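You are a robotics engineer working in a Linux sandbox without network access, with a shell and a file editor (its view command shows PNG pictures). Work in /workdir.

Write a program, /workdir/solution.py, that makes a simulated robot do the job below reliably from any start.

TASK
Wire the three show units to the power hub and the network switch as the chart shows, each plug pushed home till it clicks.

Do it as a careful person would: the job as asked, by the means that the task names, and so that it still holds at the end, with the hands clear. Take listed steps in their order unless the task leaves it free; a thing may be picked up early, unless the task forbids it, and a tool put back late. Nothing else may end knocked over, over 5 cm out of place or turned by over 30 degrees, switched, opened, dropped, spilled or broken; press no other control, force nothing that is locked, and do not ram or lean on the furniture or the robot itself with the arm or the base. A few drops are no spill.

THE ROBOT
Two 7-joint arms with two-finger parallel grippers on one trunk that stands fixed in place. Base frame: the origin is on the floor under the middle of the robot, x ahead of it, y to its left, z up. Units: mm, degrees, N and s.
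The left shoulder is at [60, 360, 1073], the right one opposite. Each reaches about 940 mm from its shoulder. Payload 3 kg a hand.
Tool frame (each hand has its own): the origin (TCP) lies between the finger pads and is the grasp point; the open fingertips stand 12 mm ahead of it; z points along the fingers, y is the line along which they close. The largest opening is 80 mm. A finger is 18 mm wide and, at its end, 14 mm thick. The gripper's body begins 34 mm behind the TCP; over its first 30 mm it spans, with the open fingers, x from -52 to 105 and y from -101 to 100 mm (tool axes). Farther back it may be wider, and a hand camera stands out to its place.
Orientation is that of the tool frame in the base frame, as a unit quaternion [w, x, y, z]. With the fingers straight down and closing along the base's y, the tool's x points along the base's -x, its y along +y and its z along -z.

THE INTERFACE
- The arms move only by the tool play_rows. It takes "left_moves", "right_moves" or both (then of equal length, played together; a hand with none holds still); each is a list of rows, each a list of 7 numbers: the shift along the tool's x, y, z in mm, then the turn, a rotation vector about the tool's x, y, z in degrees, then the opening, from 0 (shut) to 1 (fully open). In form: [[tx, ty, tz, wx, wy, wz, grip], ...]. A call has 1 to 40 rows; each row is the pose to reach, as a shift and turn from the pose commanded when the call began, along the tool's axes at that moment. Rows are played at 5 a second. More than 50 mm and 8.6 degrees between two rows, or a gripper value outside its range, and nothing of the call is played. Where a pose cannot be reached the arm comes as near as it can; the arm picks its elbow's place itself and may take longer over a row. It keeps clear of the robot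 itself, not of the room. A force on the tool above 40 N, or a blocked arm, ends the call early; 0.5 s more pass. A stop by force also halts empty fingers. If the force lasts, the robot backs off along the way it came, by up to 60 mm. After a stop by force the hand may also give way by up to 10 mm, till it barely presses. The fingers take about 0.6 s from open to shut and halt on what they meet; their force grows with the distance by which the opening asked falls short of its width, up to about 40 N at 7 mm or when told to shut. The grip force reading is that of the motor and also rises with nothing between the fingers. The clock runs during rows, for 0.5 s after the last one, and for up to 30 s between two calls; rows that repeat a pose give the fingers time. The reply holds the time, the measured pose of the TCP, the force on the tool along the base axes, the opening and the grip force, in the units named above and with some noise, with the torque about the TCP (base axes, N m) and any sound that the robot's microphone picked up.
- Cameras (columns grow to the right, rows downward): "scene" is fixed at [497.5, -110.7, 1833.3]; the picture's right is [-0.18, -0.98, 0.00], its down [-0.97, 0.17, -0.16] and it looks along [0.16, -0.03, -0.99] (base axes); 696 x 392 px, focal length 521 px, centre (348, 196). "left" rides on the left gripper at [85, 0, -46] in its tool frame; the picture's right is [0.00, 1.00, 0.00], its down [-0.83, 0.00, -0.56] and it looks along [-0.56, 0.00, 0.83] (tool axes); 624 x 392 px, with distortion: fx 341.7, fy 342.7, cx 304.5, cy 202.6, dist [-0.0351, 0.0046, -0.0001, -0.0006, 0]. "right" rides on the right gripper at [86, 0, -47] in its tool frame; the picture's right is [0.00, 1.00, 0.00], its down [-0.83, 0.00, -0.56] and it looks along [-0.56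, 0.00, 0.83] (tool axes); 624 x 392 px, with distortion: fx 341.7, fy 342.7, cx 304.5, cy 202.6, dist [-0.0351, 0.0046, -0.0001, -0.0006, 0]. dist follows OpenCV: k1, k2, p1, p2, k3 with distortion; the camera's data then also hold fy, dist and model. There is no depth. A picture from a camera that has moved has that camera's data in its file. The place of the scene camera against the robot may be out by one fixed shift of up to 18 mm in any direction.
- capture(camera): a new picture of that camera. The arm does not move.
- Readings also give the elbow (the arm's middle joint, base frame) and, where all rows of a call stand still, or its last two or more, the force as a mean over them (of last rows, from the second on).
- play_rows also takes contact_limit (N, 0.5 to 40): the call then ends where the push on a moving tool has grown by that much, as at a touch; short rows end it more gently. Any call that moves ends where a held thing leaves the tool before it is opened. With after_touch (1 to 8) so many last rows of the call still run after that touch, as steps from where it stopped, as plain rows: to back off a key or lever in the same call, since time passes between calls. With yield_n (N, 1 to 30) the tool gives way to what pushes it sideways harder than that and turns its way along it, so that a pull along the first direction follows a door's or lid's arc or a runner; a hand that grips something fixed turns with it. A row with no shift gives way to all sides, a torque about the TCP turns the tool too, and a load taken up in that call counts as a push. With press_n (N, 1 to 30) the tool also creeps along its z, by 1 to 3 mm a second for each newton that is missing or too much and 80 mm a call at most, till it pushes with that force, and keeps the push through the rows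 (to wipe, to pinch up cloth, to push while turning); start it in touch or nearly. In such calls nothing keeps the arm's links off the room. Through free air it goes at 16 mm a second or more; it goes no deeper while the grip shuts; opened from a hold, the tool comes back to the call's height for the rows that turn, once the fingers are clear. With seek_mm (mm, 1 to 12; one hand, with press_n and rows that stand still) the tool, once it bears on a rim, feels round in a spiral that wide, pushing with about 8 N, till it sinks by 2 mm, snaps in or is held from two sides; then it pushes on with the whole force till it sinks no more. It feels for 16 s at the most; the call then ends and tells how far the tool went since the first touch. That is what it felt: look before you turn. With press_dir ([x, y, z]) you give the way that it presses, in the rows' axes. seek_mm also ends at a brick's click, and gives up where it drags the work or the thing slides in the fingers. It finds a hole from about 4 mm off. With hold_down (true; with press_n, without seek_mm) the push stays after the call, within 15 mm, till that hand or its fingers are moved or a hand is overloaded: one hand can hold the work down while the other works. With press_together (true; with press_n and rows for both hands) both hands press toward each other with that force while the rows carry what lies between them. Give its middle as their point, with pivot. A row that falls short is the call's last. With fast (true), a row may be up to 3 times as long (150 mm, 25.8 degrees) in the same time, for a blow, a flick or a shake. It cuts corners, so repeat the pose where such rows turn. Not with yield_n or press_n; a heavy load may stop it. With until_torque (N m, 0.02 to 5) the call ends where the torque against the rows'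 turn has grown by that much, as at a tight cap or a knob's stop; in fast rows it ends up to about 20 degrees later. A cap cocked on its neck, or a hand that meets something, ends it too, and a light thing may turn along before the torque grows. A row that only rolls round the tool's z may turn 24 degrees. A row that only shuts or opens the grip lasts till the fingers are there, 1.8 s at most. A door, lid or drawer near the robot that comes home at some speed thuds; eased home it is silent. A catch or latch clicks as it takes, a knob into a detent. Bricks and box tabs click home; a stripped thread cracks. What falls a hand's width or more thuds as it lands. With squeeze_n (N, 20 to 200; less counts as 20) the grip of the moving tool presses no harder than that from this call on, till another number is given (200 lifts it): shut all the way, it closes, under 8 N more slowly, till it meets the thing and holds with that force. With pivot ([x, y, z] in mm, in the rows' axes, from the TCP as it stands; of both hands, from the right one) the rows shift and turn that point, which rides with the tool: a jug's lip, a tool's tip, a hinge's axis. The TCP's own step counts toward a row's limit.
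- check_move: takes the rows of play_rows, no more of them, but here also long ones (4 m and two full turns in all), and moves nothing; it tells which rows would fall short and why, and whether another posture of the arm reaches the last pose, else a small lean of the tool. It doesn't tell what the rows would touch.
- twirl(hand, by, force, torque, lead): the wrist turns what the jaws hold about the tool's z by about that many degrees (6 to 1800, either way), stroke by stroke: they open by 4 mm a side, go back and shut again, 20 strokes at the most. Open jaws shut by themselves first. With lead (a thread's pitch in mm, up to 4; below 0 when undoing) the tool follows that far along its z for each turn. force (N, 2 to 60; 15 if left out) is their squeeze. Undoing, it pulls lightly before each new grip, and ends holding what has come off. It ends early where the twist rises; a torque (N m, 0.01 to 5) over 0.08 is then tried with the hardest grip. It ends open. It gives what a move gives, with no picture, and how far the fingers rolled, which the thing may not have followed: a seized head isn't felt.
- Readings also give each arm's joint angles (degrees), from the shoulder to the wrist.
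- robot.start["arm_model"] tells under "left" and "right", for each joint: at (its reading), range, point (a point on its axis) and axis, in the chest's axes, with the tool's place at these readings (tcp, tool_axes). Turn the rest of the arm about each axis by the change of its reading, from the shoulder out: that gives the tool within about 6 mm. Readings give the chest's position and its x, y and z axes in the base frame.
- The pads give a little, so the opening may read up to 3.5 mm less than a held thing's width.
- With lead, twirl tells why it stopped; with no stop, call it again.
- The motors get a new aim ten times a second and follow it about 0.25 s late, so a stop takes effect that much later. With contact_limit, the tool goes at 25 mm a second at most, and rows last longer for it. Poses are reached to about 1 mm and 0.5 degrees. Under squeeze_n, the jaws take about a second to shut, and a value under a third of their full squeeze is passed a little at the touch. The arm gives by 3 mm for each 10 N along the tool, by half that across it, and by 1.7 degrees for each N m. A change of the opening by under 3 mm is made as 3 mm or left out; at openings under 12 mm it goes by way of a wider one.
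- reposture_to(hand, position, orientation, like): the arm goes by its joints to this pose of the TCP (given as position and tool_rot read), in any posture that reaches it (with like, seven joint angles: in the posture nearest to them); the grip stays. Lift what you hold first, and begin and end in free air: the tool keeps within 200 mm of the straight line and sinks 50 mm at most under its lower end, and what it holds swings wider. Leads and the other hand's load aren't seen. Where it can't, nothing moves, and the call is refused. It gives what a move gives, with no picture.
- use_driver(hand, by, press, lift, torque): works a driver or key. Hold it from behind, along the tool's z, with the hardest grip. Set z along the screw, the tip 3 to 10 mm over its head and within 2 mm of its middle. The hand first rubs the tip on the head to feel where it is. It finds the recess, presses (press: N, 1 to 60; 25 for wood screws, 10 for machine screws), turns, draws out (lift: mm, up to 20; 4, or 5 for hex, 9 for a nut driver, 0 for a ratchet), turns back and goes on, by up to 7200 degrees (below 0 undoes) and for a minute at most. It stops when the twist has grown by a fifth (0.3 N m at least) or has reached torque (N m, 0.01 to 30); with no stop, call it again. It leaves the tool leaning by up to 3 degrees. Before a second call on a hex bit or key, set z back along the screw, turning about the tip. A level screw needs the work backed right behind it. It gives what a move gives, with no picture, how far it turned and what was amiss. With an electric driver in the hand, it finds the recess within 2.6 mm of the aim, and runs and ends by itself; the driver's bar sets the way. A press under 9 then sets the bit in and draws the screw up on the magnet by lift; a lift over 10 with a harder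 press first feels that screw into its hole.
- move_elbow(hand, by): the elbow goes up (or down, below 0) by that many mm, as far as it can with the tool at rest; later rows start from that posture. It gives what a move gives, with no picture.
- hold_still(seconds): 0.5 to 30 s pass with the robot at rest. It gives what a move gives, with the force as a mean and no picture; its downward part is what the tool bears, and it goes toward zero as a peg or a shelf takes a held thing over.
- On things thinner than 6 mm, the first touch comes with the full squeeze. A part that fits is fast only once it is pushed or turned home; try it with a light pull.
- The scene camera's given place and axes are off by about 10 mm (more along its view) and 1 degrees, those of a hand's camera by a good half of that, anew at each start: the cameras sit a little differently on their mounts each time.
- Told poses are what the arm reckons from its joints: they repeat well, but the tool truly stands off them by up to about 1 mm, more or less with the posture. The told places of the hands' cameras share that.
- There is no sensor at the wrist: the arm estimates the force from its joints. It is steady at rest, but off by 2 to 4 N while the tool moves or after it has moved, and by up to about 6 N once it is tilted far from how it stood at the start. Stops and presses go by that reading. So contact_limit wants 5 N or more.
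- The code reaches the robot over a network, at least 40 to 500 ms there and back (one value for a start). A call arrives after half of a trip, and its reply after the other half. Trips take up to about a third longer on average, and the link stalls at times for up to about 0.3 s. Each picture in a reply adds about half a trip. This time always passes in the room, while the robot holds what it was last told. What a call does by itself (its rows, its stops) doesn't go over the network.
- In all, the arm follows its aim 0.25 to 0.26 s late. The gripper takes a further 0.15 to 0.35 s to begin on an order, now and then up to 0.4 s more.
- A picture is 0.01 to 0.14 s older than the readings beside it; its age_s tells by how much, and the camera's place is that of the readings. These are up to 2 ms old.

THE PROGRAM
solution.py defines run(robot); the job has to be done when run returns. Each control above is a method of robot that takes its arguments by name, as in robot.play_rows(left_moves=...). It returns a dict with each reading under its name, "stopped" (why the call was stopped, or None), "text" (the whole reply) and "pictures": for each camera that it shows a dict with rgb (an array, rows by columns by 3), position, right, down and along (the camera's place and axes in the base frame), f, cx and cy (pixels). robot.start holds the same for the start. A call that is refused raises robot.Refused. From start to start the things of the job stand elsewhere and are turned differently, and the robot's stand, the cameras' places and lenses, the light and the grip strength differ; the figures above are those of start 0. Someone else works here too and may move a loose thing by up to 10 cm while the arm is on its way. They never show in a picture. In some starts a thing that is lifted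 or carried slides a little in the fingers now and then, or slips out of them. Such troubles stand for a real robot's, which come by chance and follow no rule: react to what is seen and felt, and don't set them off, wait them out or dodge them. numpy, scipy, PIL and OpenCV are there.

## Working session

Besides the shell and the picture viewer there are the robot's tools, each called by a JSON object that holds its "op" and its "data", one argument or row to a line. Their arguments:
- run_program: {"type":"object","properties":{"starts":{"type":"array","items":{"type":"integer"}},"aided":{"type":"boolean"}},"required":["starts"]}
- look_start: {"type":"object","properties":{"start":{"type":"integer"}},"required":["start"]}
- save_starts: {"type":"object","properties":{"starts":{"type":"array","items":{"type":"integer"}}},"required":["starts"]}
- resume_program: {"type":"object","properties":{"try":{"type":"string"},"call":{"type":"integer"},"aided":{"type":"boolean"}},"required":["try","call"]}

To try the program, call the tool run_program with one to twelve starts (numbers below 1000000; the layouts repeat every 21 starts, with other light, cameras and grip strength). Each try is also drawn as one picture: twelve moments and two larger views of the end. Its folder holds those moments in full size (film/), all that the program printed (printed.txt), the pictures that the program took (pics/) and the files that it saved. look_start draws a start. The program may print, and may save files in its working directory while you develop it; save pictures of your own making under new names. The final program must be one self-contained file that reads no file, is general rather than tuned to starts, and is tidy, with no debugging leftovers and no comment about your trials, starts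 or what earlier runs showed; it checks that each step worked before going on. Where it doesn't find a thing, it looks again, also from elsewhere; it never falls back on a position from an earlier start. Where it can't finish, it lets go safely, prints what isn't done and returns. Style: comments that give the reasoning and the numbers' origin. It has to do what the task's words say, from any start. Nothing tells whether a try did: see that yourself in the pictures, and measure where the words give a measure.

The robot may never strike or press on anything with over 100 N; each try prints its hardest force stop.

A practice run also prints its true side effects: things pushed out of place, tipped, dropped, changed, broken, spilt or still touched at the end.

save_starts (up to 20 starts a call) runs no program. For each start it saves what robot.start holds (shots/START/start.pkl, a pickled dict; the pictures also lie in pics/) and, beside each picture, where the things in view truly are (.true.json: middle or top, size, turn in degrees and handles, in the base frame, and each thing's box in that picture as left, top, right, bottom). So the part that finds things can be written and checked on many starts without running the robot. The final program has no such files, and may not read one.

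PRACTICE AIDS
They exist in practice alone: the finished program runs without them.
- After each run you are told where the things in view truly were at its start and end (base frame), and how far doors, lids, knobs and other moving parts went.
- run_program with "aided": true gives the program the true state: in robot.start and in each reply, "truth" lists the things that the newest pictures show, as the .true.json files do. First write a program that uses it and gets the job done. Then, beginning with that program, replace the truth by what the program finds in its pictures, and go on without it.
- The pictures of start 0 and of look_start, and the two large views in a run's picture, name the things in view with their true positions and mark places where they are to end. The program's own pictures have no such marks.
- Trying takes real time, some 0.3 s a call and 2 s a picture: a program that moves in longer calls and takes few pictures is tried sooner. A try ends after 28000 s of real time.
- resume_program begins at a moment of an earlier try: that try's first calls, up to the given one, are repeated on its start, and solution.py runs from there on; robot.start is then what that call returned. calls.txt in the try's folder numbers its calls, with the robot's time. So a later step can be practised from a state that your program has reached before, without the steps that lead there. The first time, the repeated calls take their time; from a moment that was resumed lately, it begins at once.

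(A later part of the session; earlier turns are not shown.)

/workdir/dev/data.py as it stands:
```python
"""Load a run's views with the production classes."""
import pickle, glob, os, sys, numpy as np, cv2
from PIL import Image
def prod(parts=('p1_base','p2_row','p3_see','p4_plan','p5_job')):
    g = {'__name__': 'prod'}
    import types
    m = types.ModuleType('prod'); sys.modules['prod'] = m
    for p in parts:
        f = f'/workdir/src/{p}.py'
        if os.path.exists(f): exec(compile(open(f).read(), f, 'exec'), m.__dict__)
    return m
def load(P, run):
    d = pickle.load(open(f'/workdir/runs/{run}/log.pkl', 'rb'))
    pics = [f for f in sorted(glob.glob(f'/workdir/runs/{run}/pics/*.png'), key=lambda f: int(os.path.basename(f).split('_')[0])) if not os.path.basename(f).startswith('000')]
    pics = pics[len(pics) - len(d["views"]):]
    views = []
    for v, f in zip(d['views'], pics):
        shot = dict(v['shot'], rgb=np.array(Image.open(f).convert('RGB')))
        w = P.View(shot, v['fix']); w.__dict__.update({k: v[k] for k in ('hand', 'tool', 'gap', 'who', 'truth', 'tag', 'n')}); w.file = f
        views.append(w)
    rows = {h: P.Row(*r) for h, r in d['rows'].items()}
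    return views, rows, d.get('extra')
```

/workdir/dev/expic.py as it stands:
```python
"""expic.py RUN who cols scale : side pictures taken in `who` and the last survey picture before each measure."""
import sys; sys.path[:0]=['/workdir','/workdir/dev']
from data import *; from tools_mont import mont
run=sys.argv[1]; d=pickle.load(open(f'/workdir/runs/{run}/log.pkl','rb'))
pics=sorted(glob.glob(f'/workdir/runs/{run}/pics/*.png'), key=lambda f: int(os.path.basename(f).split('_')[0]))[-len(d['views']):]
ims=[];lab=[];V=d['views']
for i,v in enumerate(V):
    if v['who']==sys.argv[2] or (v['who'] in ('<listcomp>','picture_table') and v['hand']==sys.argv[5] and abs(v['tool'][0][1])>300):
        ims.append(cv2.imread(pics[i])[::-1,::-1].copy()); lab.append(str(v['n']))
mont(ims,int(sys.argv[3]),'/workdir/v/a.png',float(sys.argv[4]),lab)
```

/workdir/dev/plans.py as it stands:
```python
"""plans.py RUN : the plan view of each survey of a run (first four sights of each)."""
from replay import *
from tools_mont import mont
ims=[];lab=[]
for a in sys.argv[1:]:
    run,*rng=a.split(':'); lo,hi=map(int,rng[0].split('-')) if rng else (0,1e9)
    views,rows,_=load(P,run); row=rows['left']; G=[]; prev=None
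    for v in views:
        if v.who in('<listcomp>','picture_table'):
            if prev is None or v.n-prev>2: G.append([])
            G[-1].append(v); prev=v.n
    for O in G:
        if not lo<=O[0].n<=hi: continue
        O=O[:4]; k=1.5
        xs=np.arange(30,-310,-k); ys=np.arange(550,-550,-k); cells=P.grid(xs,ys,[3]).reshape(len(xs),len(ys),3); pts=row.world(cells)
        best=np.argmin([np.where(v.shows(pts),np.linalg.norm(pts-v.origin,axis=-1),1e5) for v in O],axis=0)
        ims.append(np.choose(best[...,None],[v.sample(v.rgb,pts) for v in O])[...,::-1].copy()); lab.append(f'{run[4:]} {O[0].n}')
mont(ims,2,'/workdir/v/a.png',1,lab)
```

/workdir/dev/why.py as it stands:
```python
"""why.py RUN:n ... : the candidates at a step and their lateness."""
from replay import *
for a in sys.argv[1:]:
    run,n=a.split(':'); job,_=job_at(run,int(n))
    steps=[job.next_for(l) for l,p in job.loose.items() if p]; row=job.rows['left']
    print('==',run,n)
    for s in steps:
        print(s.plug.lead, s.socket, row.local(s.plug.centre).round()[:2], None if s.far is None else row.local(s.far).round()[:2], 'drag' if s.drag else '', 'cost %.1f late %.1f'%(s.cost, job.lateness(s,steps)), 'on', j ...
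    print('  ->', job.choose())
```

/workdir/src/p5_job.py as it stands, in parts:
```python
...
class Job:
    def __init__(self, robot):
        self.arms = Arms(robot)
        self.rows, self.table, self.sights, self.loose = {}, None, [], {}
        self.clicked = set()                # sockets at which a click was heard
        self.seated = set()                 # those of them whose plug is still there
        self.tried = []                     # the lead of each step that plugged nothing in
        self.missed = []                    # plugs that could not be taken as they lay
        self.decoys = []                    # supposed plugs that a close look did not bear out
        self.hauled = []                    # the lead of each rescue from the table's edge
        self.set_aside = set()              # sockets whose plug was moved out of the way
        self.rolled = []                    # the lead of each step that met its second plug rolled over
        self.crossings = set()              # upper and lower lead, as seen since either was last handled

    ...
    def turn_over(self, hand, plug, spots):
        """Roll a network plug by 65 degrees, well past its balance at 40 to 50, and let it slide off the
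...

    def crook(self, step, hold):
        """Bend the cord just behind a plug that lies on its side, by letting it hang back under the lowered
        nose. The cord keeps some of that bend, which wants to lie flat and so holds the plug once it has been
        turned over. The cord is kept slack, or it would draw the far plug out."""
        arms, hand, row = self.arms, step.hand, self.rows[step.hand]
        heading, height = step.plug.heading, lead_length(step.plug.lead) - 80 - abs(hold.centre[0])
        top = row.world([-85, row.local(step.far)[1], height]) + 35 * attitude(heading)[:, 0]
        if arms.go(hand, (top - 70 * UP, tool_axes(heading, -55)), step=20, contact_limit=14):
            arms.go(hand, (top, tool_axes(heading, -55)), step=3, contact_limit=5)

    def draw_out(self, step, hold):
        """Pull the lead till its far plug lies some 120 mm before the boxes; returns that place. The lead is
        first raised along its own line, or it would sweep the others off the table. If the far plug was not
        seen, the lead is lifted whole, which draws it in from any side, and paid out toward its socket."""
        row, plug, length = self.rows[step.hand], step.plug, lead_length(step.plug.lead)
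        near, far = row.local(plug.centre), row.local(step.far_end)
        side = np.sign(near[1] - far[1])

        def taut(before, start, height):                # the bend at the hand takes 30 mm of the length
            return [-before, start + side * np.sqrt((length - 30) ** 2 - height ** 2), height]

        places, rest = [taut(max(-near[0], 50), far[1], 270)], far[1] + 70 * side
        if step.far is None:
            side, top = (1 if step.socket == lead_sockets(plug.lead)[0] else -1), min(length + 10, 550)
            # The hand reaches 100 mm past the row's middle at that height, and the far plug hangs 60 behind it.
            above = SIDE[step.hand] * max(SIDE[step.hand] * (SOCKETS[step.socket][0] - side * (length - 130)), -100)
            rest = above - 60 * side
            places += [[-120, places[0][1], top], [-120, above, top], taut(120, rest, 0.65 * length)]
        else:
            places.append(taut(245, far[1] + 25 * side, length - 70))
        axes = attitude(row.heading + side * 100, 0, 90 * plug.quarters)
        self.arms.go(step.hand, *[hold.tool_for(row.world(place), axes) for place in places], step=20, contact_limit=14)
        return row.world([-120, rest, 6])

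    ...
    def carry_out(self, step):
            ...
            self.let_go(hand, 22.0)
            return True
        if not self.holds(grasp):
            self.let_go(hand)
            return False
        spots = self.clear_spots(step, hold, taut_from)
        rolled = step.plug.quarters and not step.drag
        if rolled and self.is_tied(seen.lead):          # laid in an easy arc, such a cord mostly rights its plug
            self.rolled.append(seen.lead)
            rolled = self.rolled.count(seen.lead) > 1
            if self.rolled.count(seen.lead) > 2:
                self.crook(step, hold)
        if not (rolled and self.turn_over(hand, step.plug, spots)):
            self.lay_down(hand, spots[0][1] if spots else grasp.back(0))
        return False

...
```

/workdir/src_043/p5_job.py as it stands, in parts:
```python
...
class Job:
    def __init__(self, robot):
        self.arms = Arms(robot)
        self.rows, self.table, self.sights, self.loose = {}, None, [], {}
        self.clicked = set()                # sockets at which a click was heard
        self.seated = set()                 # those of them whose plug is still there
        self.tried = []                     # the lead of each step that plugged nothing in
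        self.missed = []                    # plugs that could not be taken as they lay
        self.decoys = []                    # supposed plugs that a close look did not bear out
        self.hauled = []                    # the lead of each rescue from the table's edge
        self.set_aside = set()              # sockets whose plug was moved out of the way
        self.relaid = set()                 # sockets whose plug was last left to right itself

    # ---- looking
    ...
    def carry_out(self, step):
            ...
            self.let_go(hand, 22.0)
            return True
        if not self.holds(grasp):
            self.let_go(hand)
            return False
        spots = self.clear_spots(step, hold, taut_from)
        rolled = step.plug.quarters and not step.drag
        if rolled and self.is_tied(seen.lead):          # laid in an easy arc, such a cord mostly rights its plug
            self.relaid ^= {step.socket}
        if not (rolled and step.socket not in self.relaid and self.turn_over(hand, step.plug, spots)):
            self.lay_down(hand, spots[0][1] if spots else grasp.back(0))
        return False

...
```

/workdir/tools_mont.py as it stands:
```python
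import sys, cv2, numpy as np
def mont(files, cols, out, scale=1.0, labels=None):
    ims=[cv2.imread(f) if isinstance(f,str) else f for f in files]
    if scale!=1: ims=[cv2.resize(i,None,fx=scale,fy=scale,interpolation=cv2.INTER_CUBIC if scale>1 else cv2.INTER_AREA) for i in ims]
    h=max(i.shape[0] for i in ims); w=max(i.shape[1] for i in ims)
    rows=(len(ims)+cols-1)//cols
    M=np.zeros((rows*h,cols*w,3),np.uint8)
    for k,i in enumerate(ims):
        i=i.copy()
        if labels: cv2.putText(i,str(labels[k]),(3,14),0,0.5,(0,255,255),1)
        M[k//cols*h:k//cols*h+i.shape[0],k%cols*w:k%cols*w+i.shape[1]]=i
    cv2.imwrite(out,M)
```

```bash
cd /workdir; timeout 100 python3 dev/steps.py 048_start238 | cut -c1-200; grep "crook\|heard" runs/048_start238/log.txt | cut -c1-170;  timeout 100 python3 dev/expic.py 048_start238 crook 3 0.85 right
```

```text
== 048_start238
   6 R green[595 -427 745] h-77 m0.33 -> node network | z747.5 t3.0 r88 m0.79 | p13 r-0 w11.5 q4.9 move c10.0 gap12.1 turn_over
  33 R green[560 -432 745] h-23 m0.65 -> node network | z748.1 t-0.9 r146 m0.86 | p-1 r-11 w14.0 q3.5 move c12.2 gap13.3 turn_over
  61 R green[567 -443 745] h-34 m0.63 -> node network | z748.7 t-0.8 r-135 m0.83 | p-1 r-16 w11.5 q2.7 move c13.6 gap12.9
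  81 R green[567 -442 745] h-33 m0.63 -> node network | z748.4 t-1.2 r148 m0.86 | p10 r0 w4.4 q5.0 move c11.2 gap3.5 turn_over thud lay_down
[133 t=535] Stopped too many steps failed
[139 t=541] END real 278 cpu 25
20 crook right {'contact_limit': 14} t 293.6 [721.2, -274.7, 998.5] F [-1.9, 1.4, -2.5] gap 12.1  Jr22,42,-39,72,49
21 crook right {'contact_limit': 5} t 299.1 [721.0, -273.0, 1068.5] F [-1.3, 1.1, -2.8] gap 12.1  Jr22,37,-41,70,55
22 pic left crook
47 crook right {'contact_limit': 14} t 362.8 [709.5, -280.4, 969.7] F [-1.4, 0.1, -0.6] gap 13.3 ['right hand out of reach, approached as far as the arm can: row 14 (row 
48 pic left crook
99 crook right {'contact_limit': 14} t 457.2 [719.5, -275.7, 952.4] F [-1.7, 0.6, -1.5] gap 3.5 ['right hand out of reach, approached as far as the arm can: row 15 (row 1
100 pic left crook
106 picture_table left+right  t 478.6 [595.5, 190.5, 945.1] F [0.3, -1.0, 0.8] gap 80.0 ['heard: thud'] Jl-10,15,28,-7,22 Jr70,34,-76,38,-28
```

View /workdir/v/a.png

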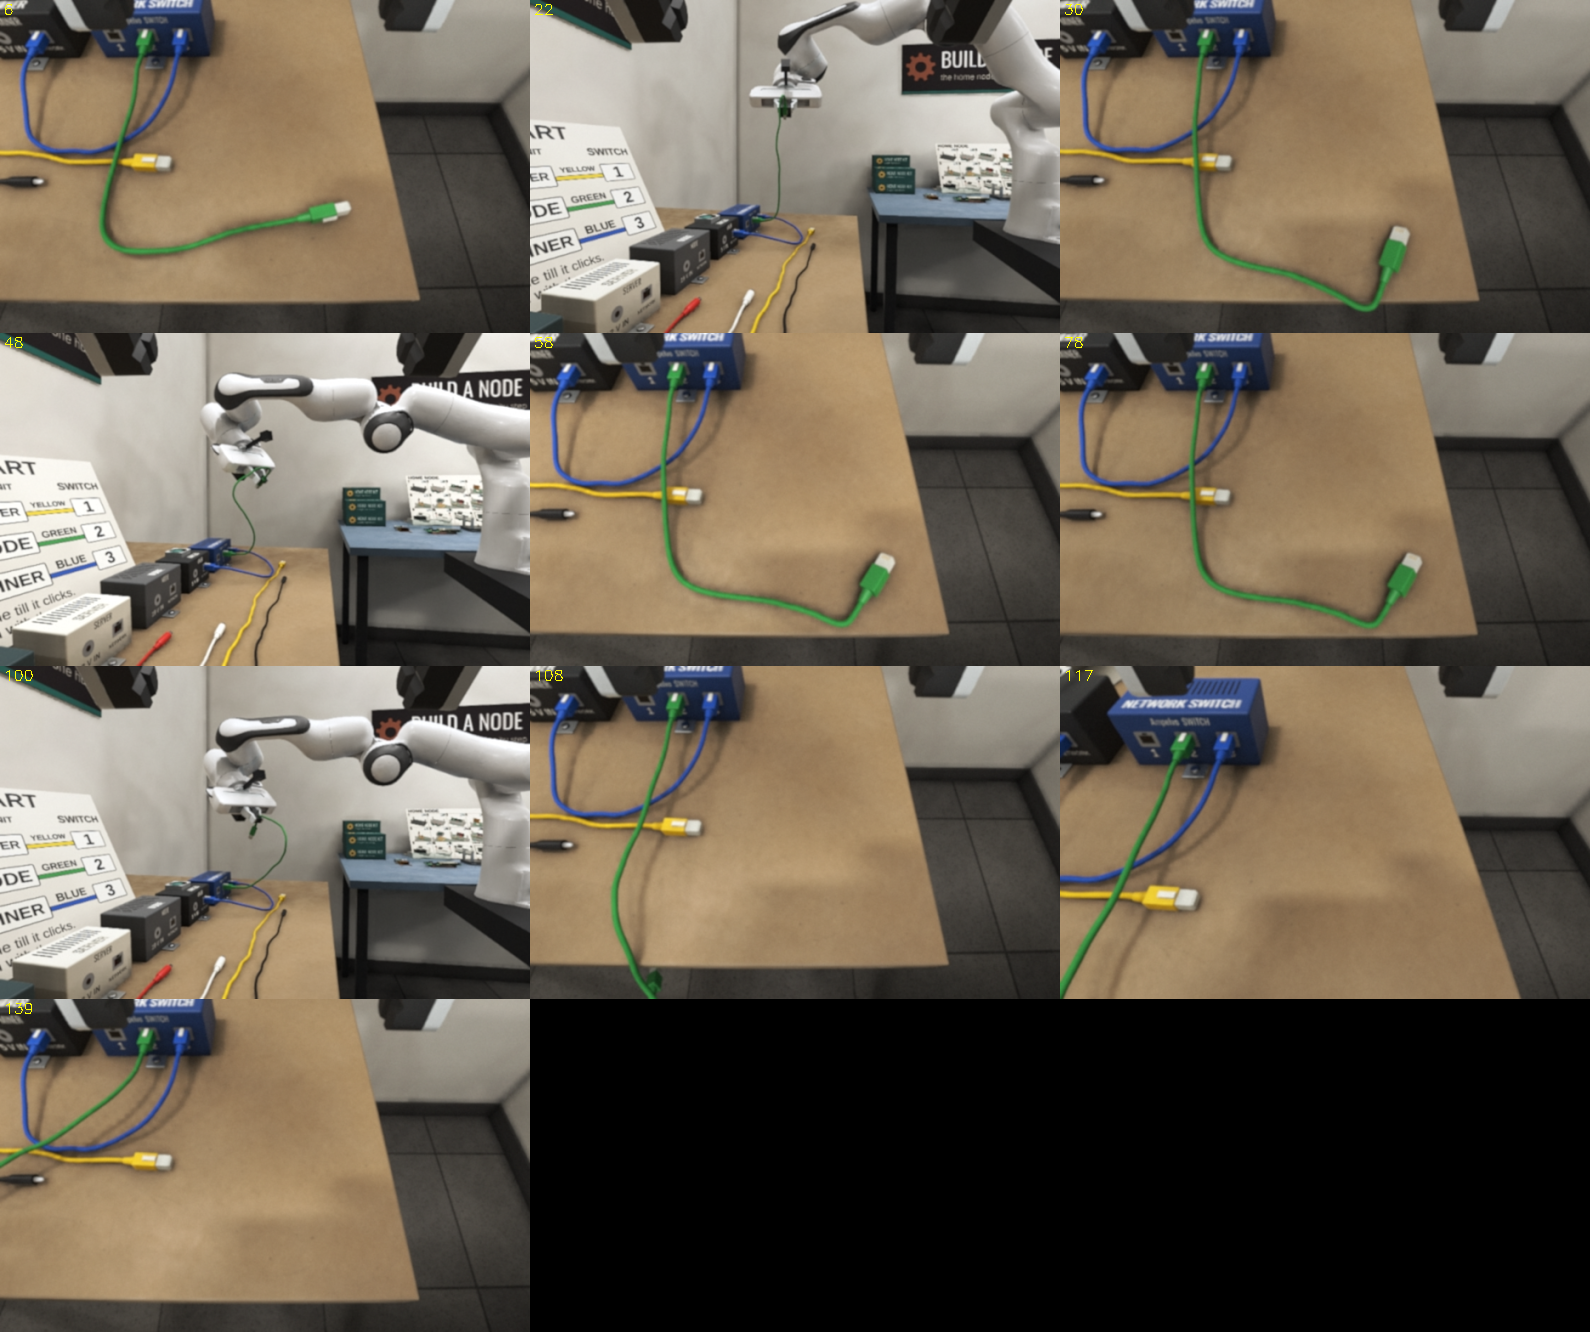

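```bash
cd /workdir && python3 - <<'E'
p='src/p5_job.py'; s=open(p).read()
a=s.index("    def crook(self"); b=s.index("    def draw_out(self")
s=s[:a]+s[b:]
def rep(a,b):
    global s
    assert s.count(a)==1,a
    s=s.replace(a,b)
rep("""            self.rolled.append(seen.lead)
            rolled = self.rolled.count(seen.lead) > 1
            if self.rolled.count(seen.lead) > 2:
                self.crook(step, hold)
        if not (rolled and self.turn_over(hand, step.plug, spots)):
""","""            self.relaid ^= {step.socket}
        if not (rolled and step.socket not in self.relaid and self.turn_over(hand, step.plug, spots)):
""")
rep("""        self.rolled = []                    # the lead of each step that met its second plug rolled over
""","""        self.relaid = set()                 # sockets whose plug was last left to right itself
""")
open(p,'w').write(s)
E
diff src/p5_job.py src_043/p5_job.py; ./build.sh; timeout 100 python3 dev/steps.py 043_start241 | cut -c1-170; cd dev; timeout 200 python3 plans.py 043_start241
```

```text
42d41
<         self.crossings = set()              # upper and lower lead, as seen since either was last handled
100,110d98
<         pairs = {(upper, lower) for lower in self.loose for sight in self.sights for upper in crossing_leads(sight, lower)}
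<         self.crossings |= set(filter(self.may_meet, pairs))
< 
<     def may_meet(self, leads):
<         """Whether leads are long enough to meet between their ends; shade can pass for a black cord."""
<         places = self.rows['left'].world(grid(np.arange(-300, 101, 10), np.arange(-600, 601, 10), [5]))
<         for lead in leads:
<             ends = [plug.centre for plug in self.loose.get(lead, []) + self.seated_plugs('left', lead)]
<             if len(ends) == 2:
<                 places = places[np.linalg.norm(places[:, None] - ends, axis=-1).sum(1) < lead_length(lead) + 15]
<         return len(places) > 0
164c152,153
<         return {upper for upper, lower in self.crossings if lower == lead}
---
>         """The leads that lie across a lead."""
>         return {other for sight in self.sights for other in crossing_leads(sight, lead)}
622d610
<             self.crossings = {pair for pair in self.crossings if not step or SOCKETS[step.socket][1] not in pair}
== 043_start241
  43 R yellow[658 -268 744] h-89 m0.58 -> switch 1 ASIDE | z746.6 t0.0 r0 m0.68 | p10 r0 w14.0 q4.2 D c0.0 gap13.3 lay_down
  67 L green[727 -59 744] h88 m0.57 -> node network | z745.3 t-1.8 r4 m0.80 | p2 r-14 w14.0 q1.1 move c13.5 gap13.6 lay_down
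  90 R green[692 -66 744] h94 m0.59 -> node network | z746.5 t-0.9 r3 m0.79 | p9 r-0 w14.0 q4.2 D c0.0 gap13.3 SNAP
 113 R green[697 -403 744] h-69 m0.62 -> switch 2 | z746.8 t-1.4 r2 m0.78 | p9 r0 w14.0 q4.8 D c0.2 gap13.3 SNAP
 137 L yellow[664 273 744] h86 m0.43 -> server network ASIDE | z744.4 t-1.7 r1 m0.67 | p8 r-0 w14.0 q4.4 D c0.0 gap13.3 lay_down
 160 L red[738 380 744] h90 m0.75 -> hub 12 V DRAG | z743.8 t0.3 r0 m0.86 | p10 r0 w10.2 q3.4 D c0.1 gap8.8 draw_out SNAP
 185 L red[645 27 744] h-69 m0.67 -> server power | z744.6 t-0.4 r0 m0.84 | p4 r-8 w10.2 q1.7 D c1.5 gap8.8 SNAP
 209 L white[711 14 744] h-86 m0.86 -> node power cinf | z746.1 t1.5 r0 m0.59 | p-6 r11 w10.2 q2.3 move c12.1 gap8.8 lay_down
 233 L white[681 13 744] h-94 m0.87 -> node power | z745.2 t0.3 r0 m0.62 | p22 r0 w10.2 q3.2 D c0.6 gap8.8 SNAP
 257 L white[680 274 744] h80 m0.75 -> hub 19 V | z744.5 t-0.3 r0 m0.60 | p10 r0 w10.2 q4.2 D c0.0 gap8.8 SNAP
 281 R yellow[644 -208 744] h-87 m0.56 -> switch 1 | z746.0 t0.3 r1 m0.66 | p10 r0 w14.0 q3.5 D c0.0 gap13.3 SNAP
 304 L yellow[641 128 744] h84 m0.59 -> server network | z744.5 t-1.9 r0 m0.68 | p2 r-8 w14.0 q2.5 D c1.7 gap13.3 SNAP
 327 R black[565 -372 744] h-72 m0.78 -> miner power | z746.4 t1.1 r0 m0.75 | p11 r0 w10.2 q3.8 D c0.0 gap8.8 SNAP
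 350 L black[625 183 744] h47 m0.77 -> hub 5 V | z744.8 t0.6 r0 m0.82 | p11 r-0 w10.2 q4.4 D c0.0 gap8.8 SNAP
 373 R blue[659 35 744] h71 m0.65 -> miner network | z745.7 t-0.9 r-1 m0.82 | p3 r8 w14.0 q1.2 D c1.8 gap13.3 SNAP
 396 R blue[580 -441 744] h-93 m0.81 -> switch 3 | z746.2 t0.3 r1 m0.82 | p10 r-0 w14.0 q3.7 D c0.0 gap13.3 SNAP press_again nosnap nosnap nosnap nosnap nosnap
[484 t=887] All twelve plugs clicked and were seen home.
[491 t=896] END real 1386 cpu 62
```

View /workdir/v/a.png

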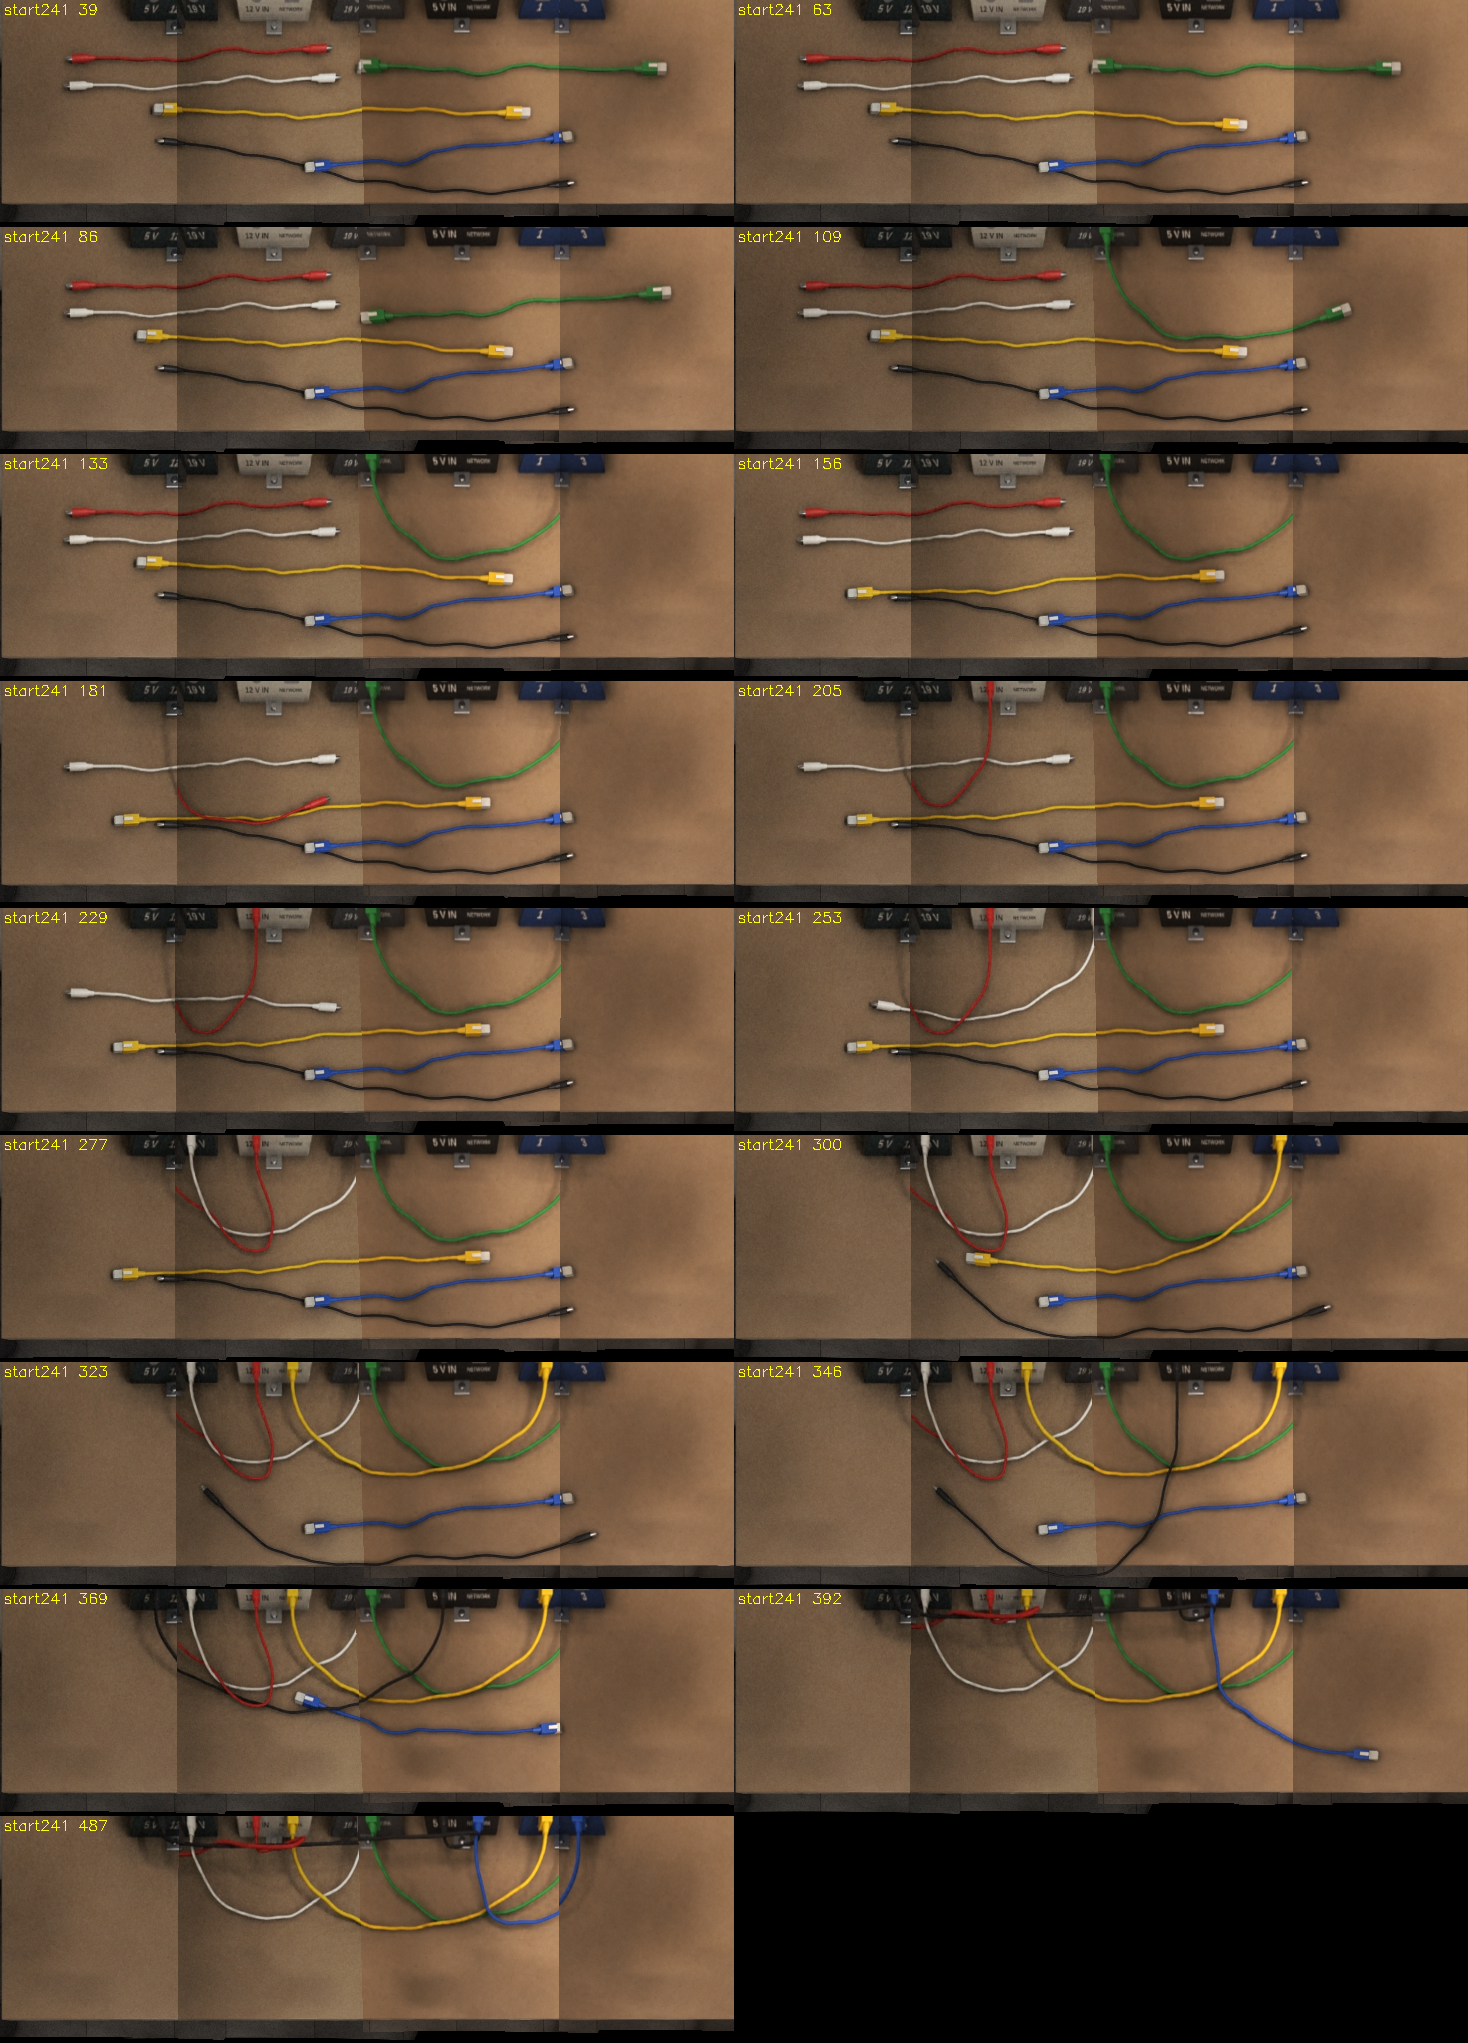

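```bash
cd /workdir/dev && timeout 250 python3 why.py 043_start241:327 043_start241:373 043_start234:233; cat ends.py; ls ../runs/043_start241
```

```text
== 043_start241 327
blue miner network [-218.   73.] [-177. -287.]  cost 0.3 late 14.2 on set() way []
black miner power [-234. -324.] [-174.  231.]  cost 0.3 late 12.0 on set() way []
  -> right black[565.2 -372.8 744.9] h-72 t0.0 r0 m0.78 -> miner power c0.3
== 043_start241 373
blue miner network [-140.   85.] [-180. -269.]  cost 0.3 late 11.4 on {'black'} way []
  -> right blue[659.0 35.3 744.9] h71 t0.0 r0 m0.65 -> miner network c0.3
== 043_start234 233
yellow server network [-226.  195.] [-179. -316.]  cost 0.0 late 14.9 on set() way []
blue miner network [-211.  -21.] [-143. -373.]  cost 0.2 late 19.8 on {'yellow'} way []
black miner power [-191. -255.] [-183.  331.]  cost 0.2 late 13.4 on set() way []
  -> right black[607.1 -204.3 745.2] h-92 t0.0 r0 m0.75 -> miner power c0.2
"""End state from each run's last picture_table (4 views), rectified at socket height."""
from replay import *
from tools_mont import mont
ims=[]
for run in sys.argv[1:]:
    views,rows,_=load(P,run); O=[v for v in views if v.who=='look_closely'][-10:]
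    xs=np.arange(12,-75,-0.55); ys=np.arange(355,-355,-0.55); cells=P.grid(xs,ys,[34]).reshape(len(xs),len(ys),3); pts=rows['left'].world(cells)
    O=O[0::2]
    best=np.argmin([np.where(v.shows(pts),abs(cells[...,1]-P.BOXES[i][0]),1e5) for i,v in enumerate(O)],axis=0)
    im=np.choose(best[...,None],[v.sample(v.rgb,pts) for v in O])[...,::-1].copy()
    ims.append(im)
mont(ims,1,'/workdir/v/a.png',1,sys.argv[1:])
calls.txt
film
film.png
log.pkl
log.txt
pics
printed.txt
solution.py
```

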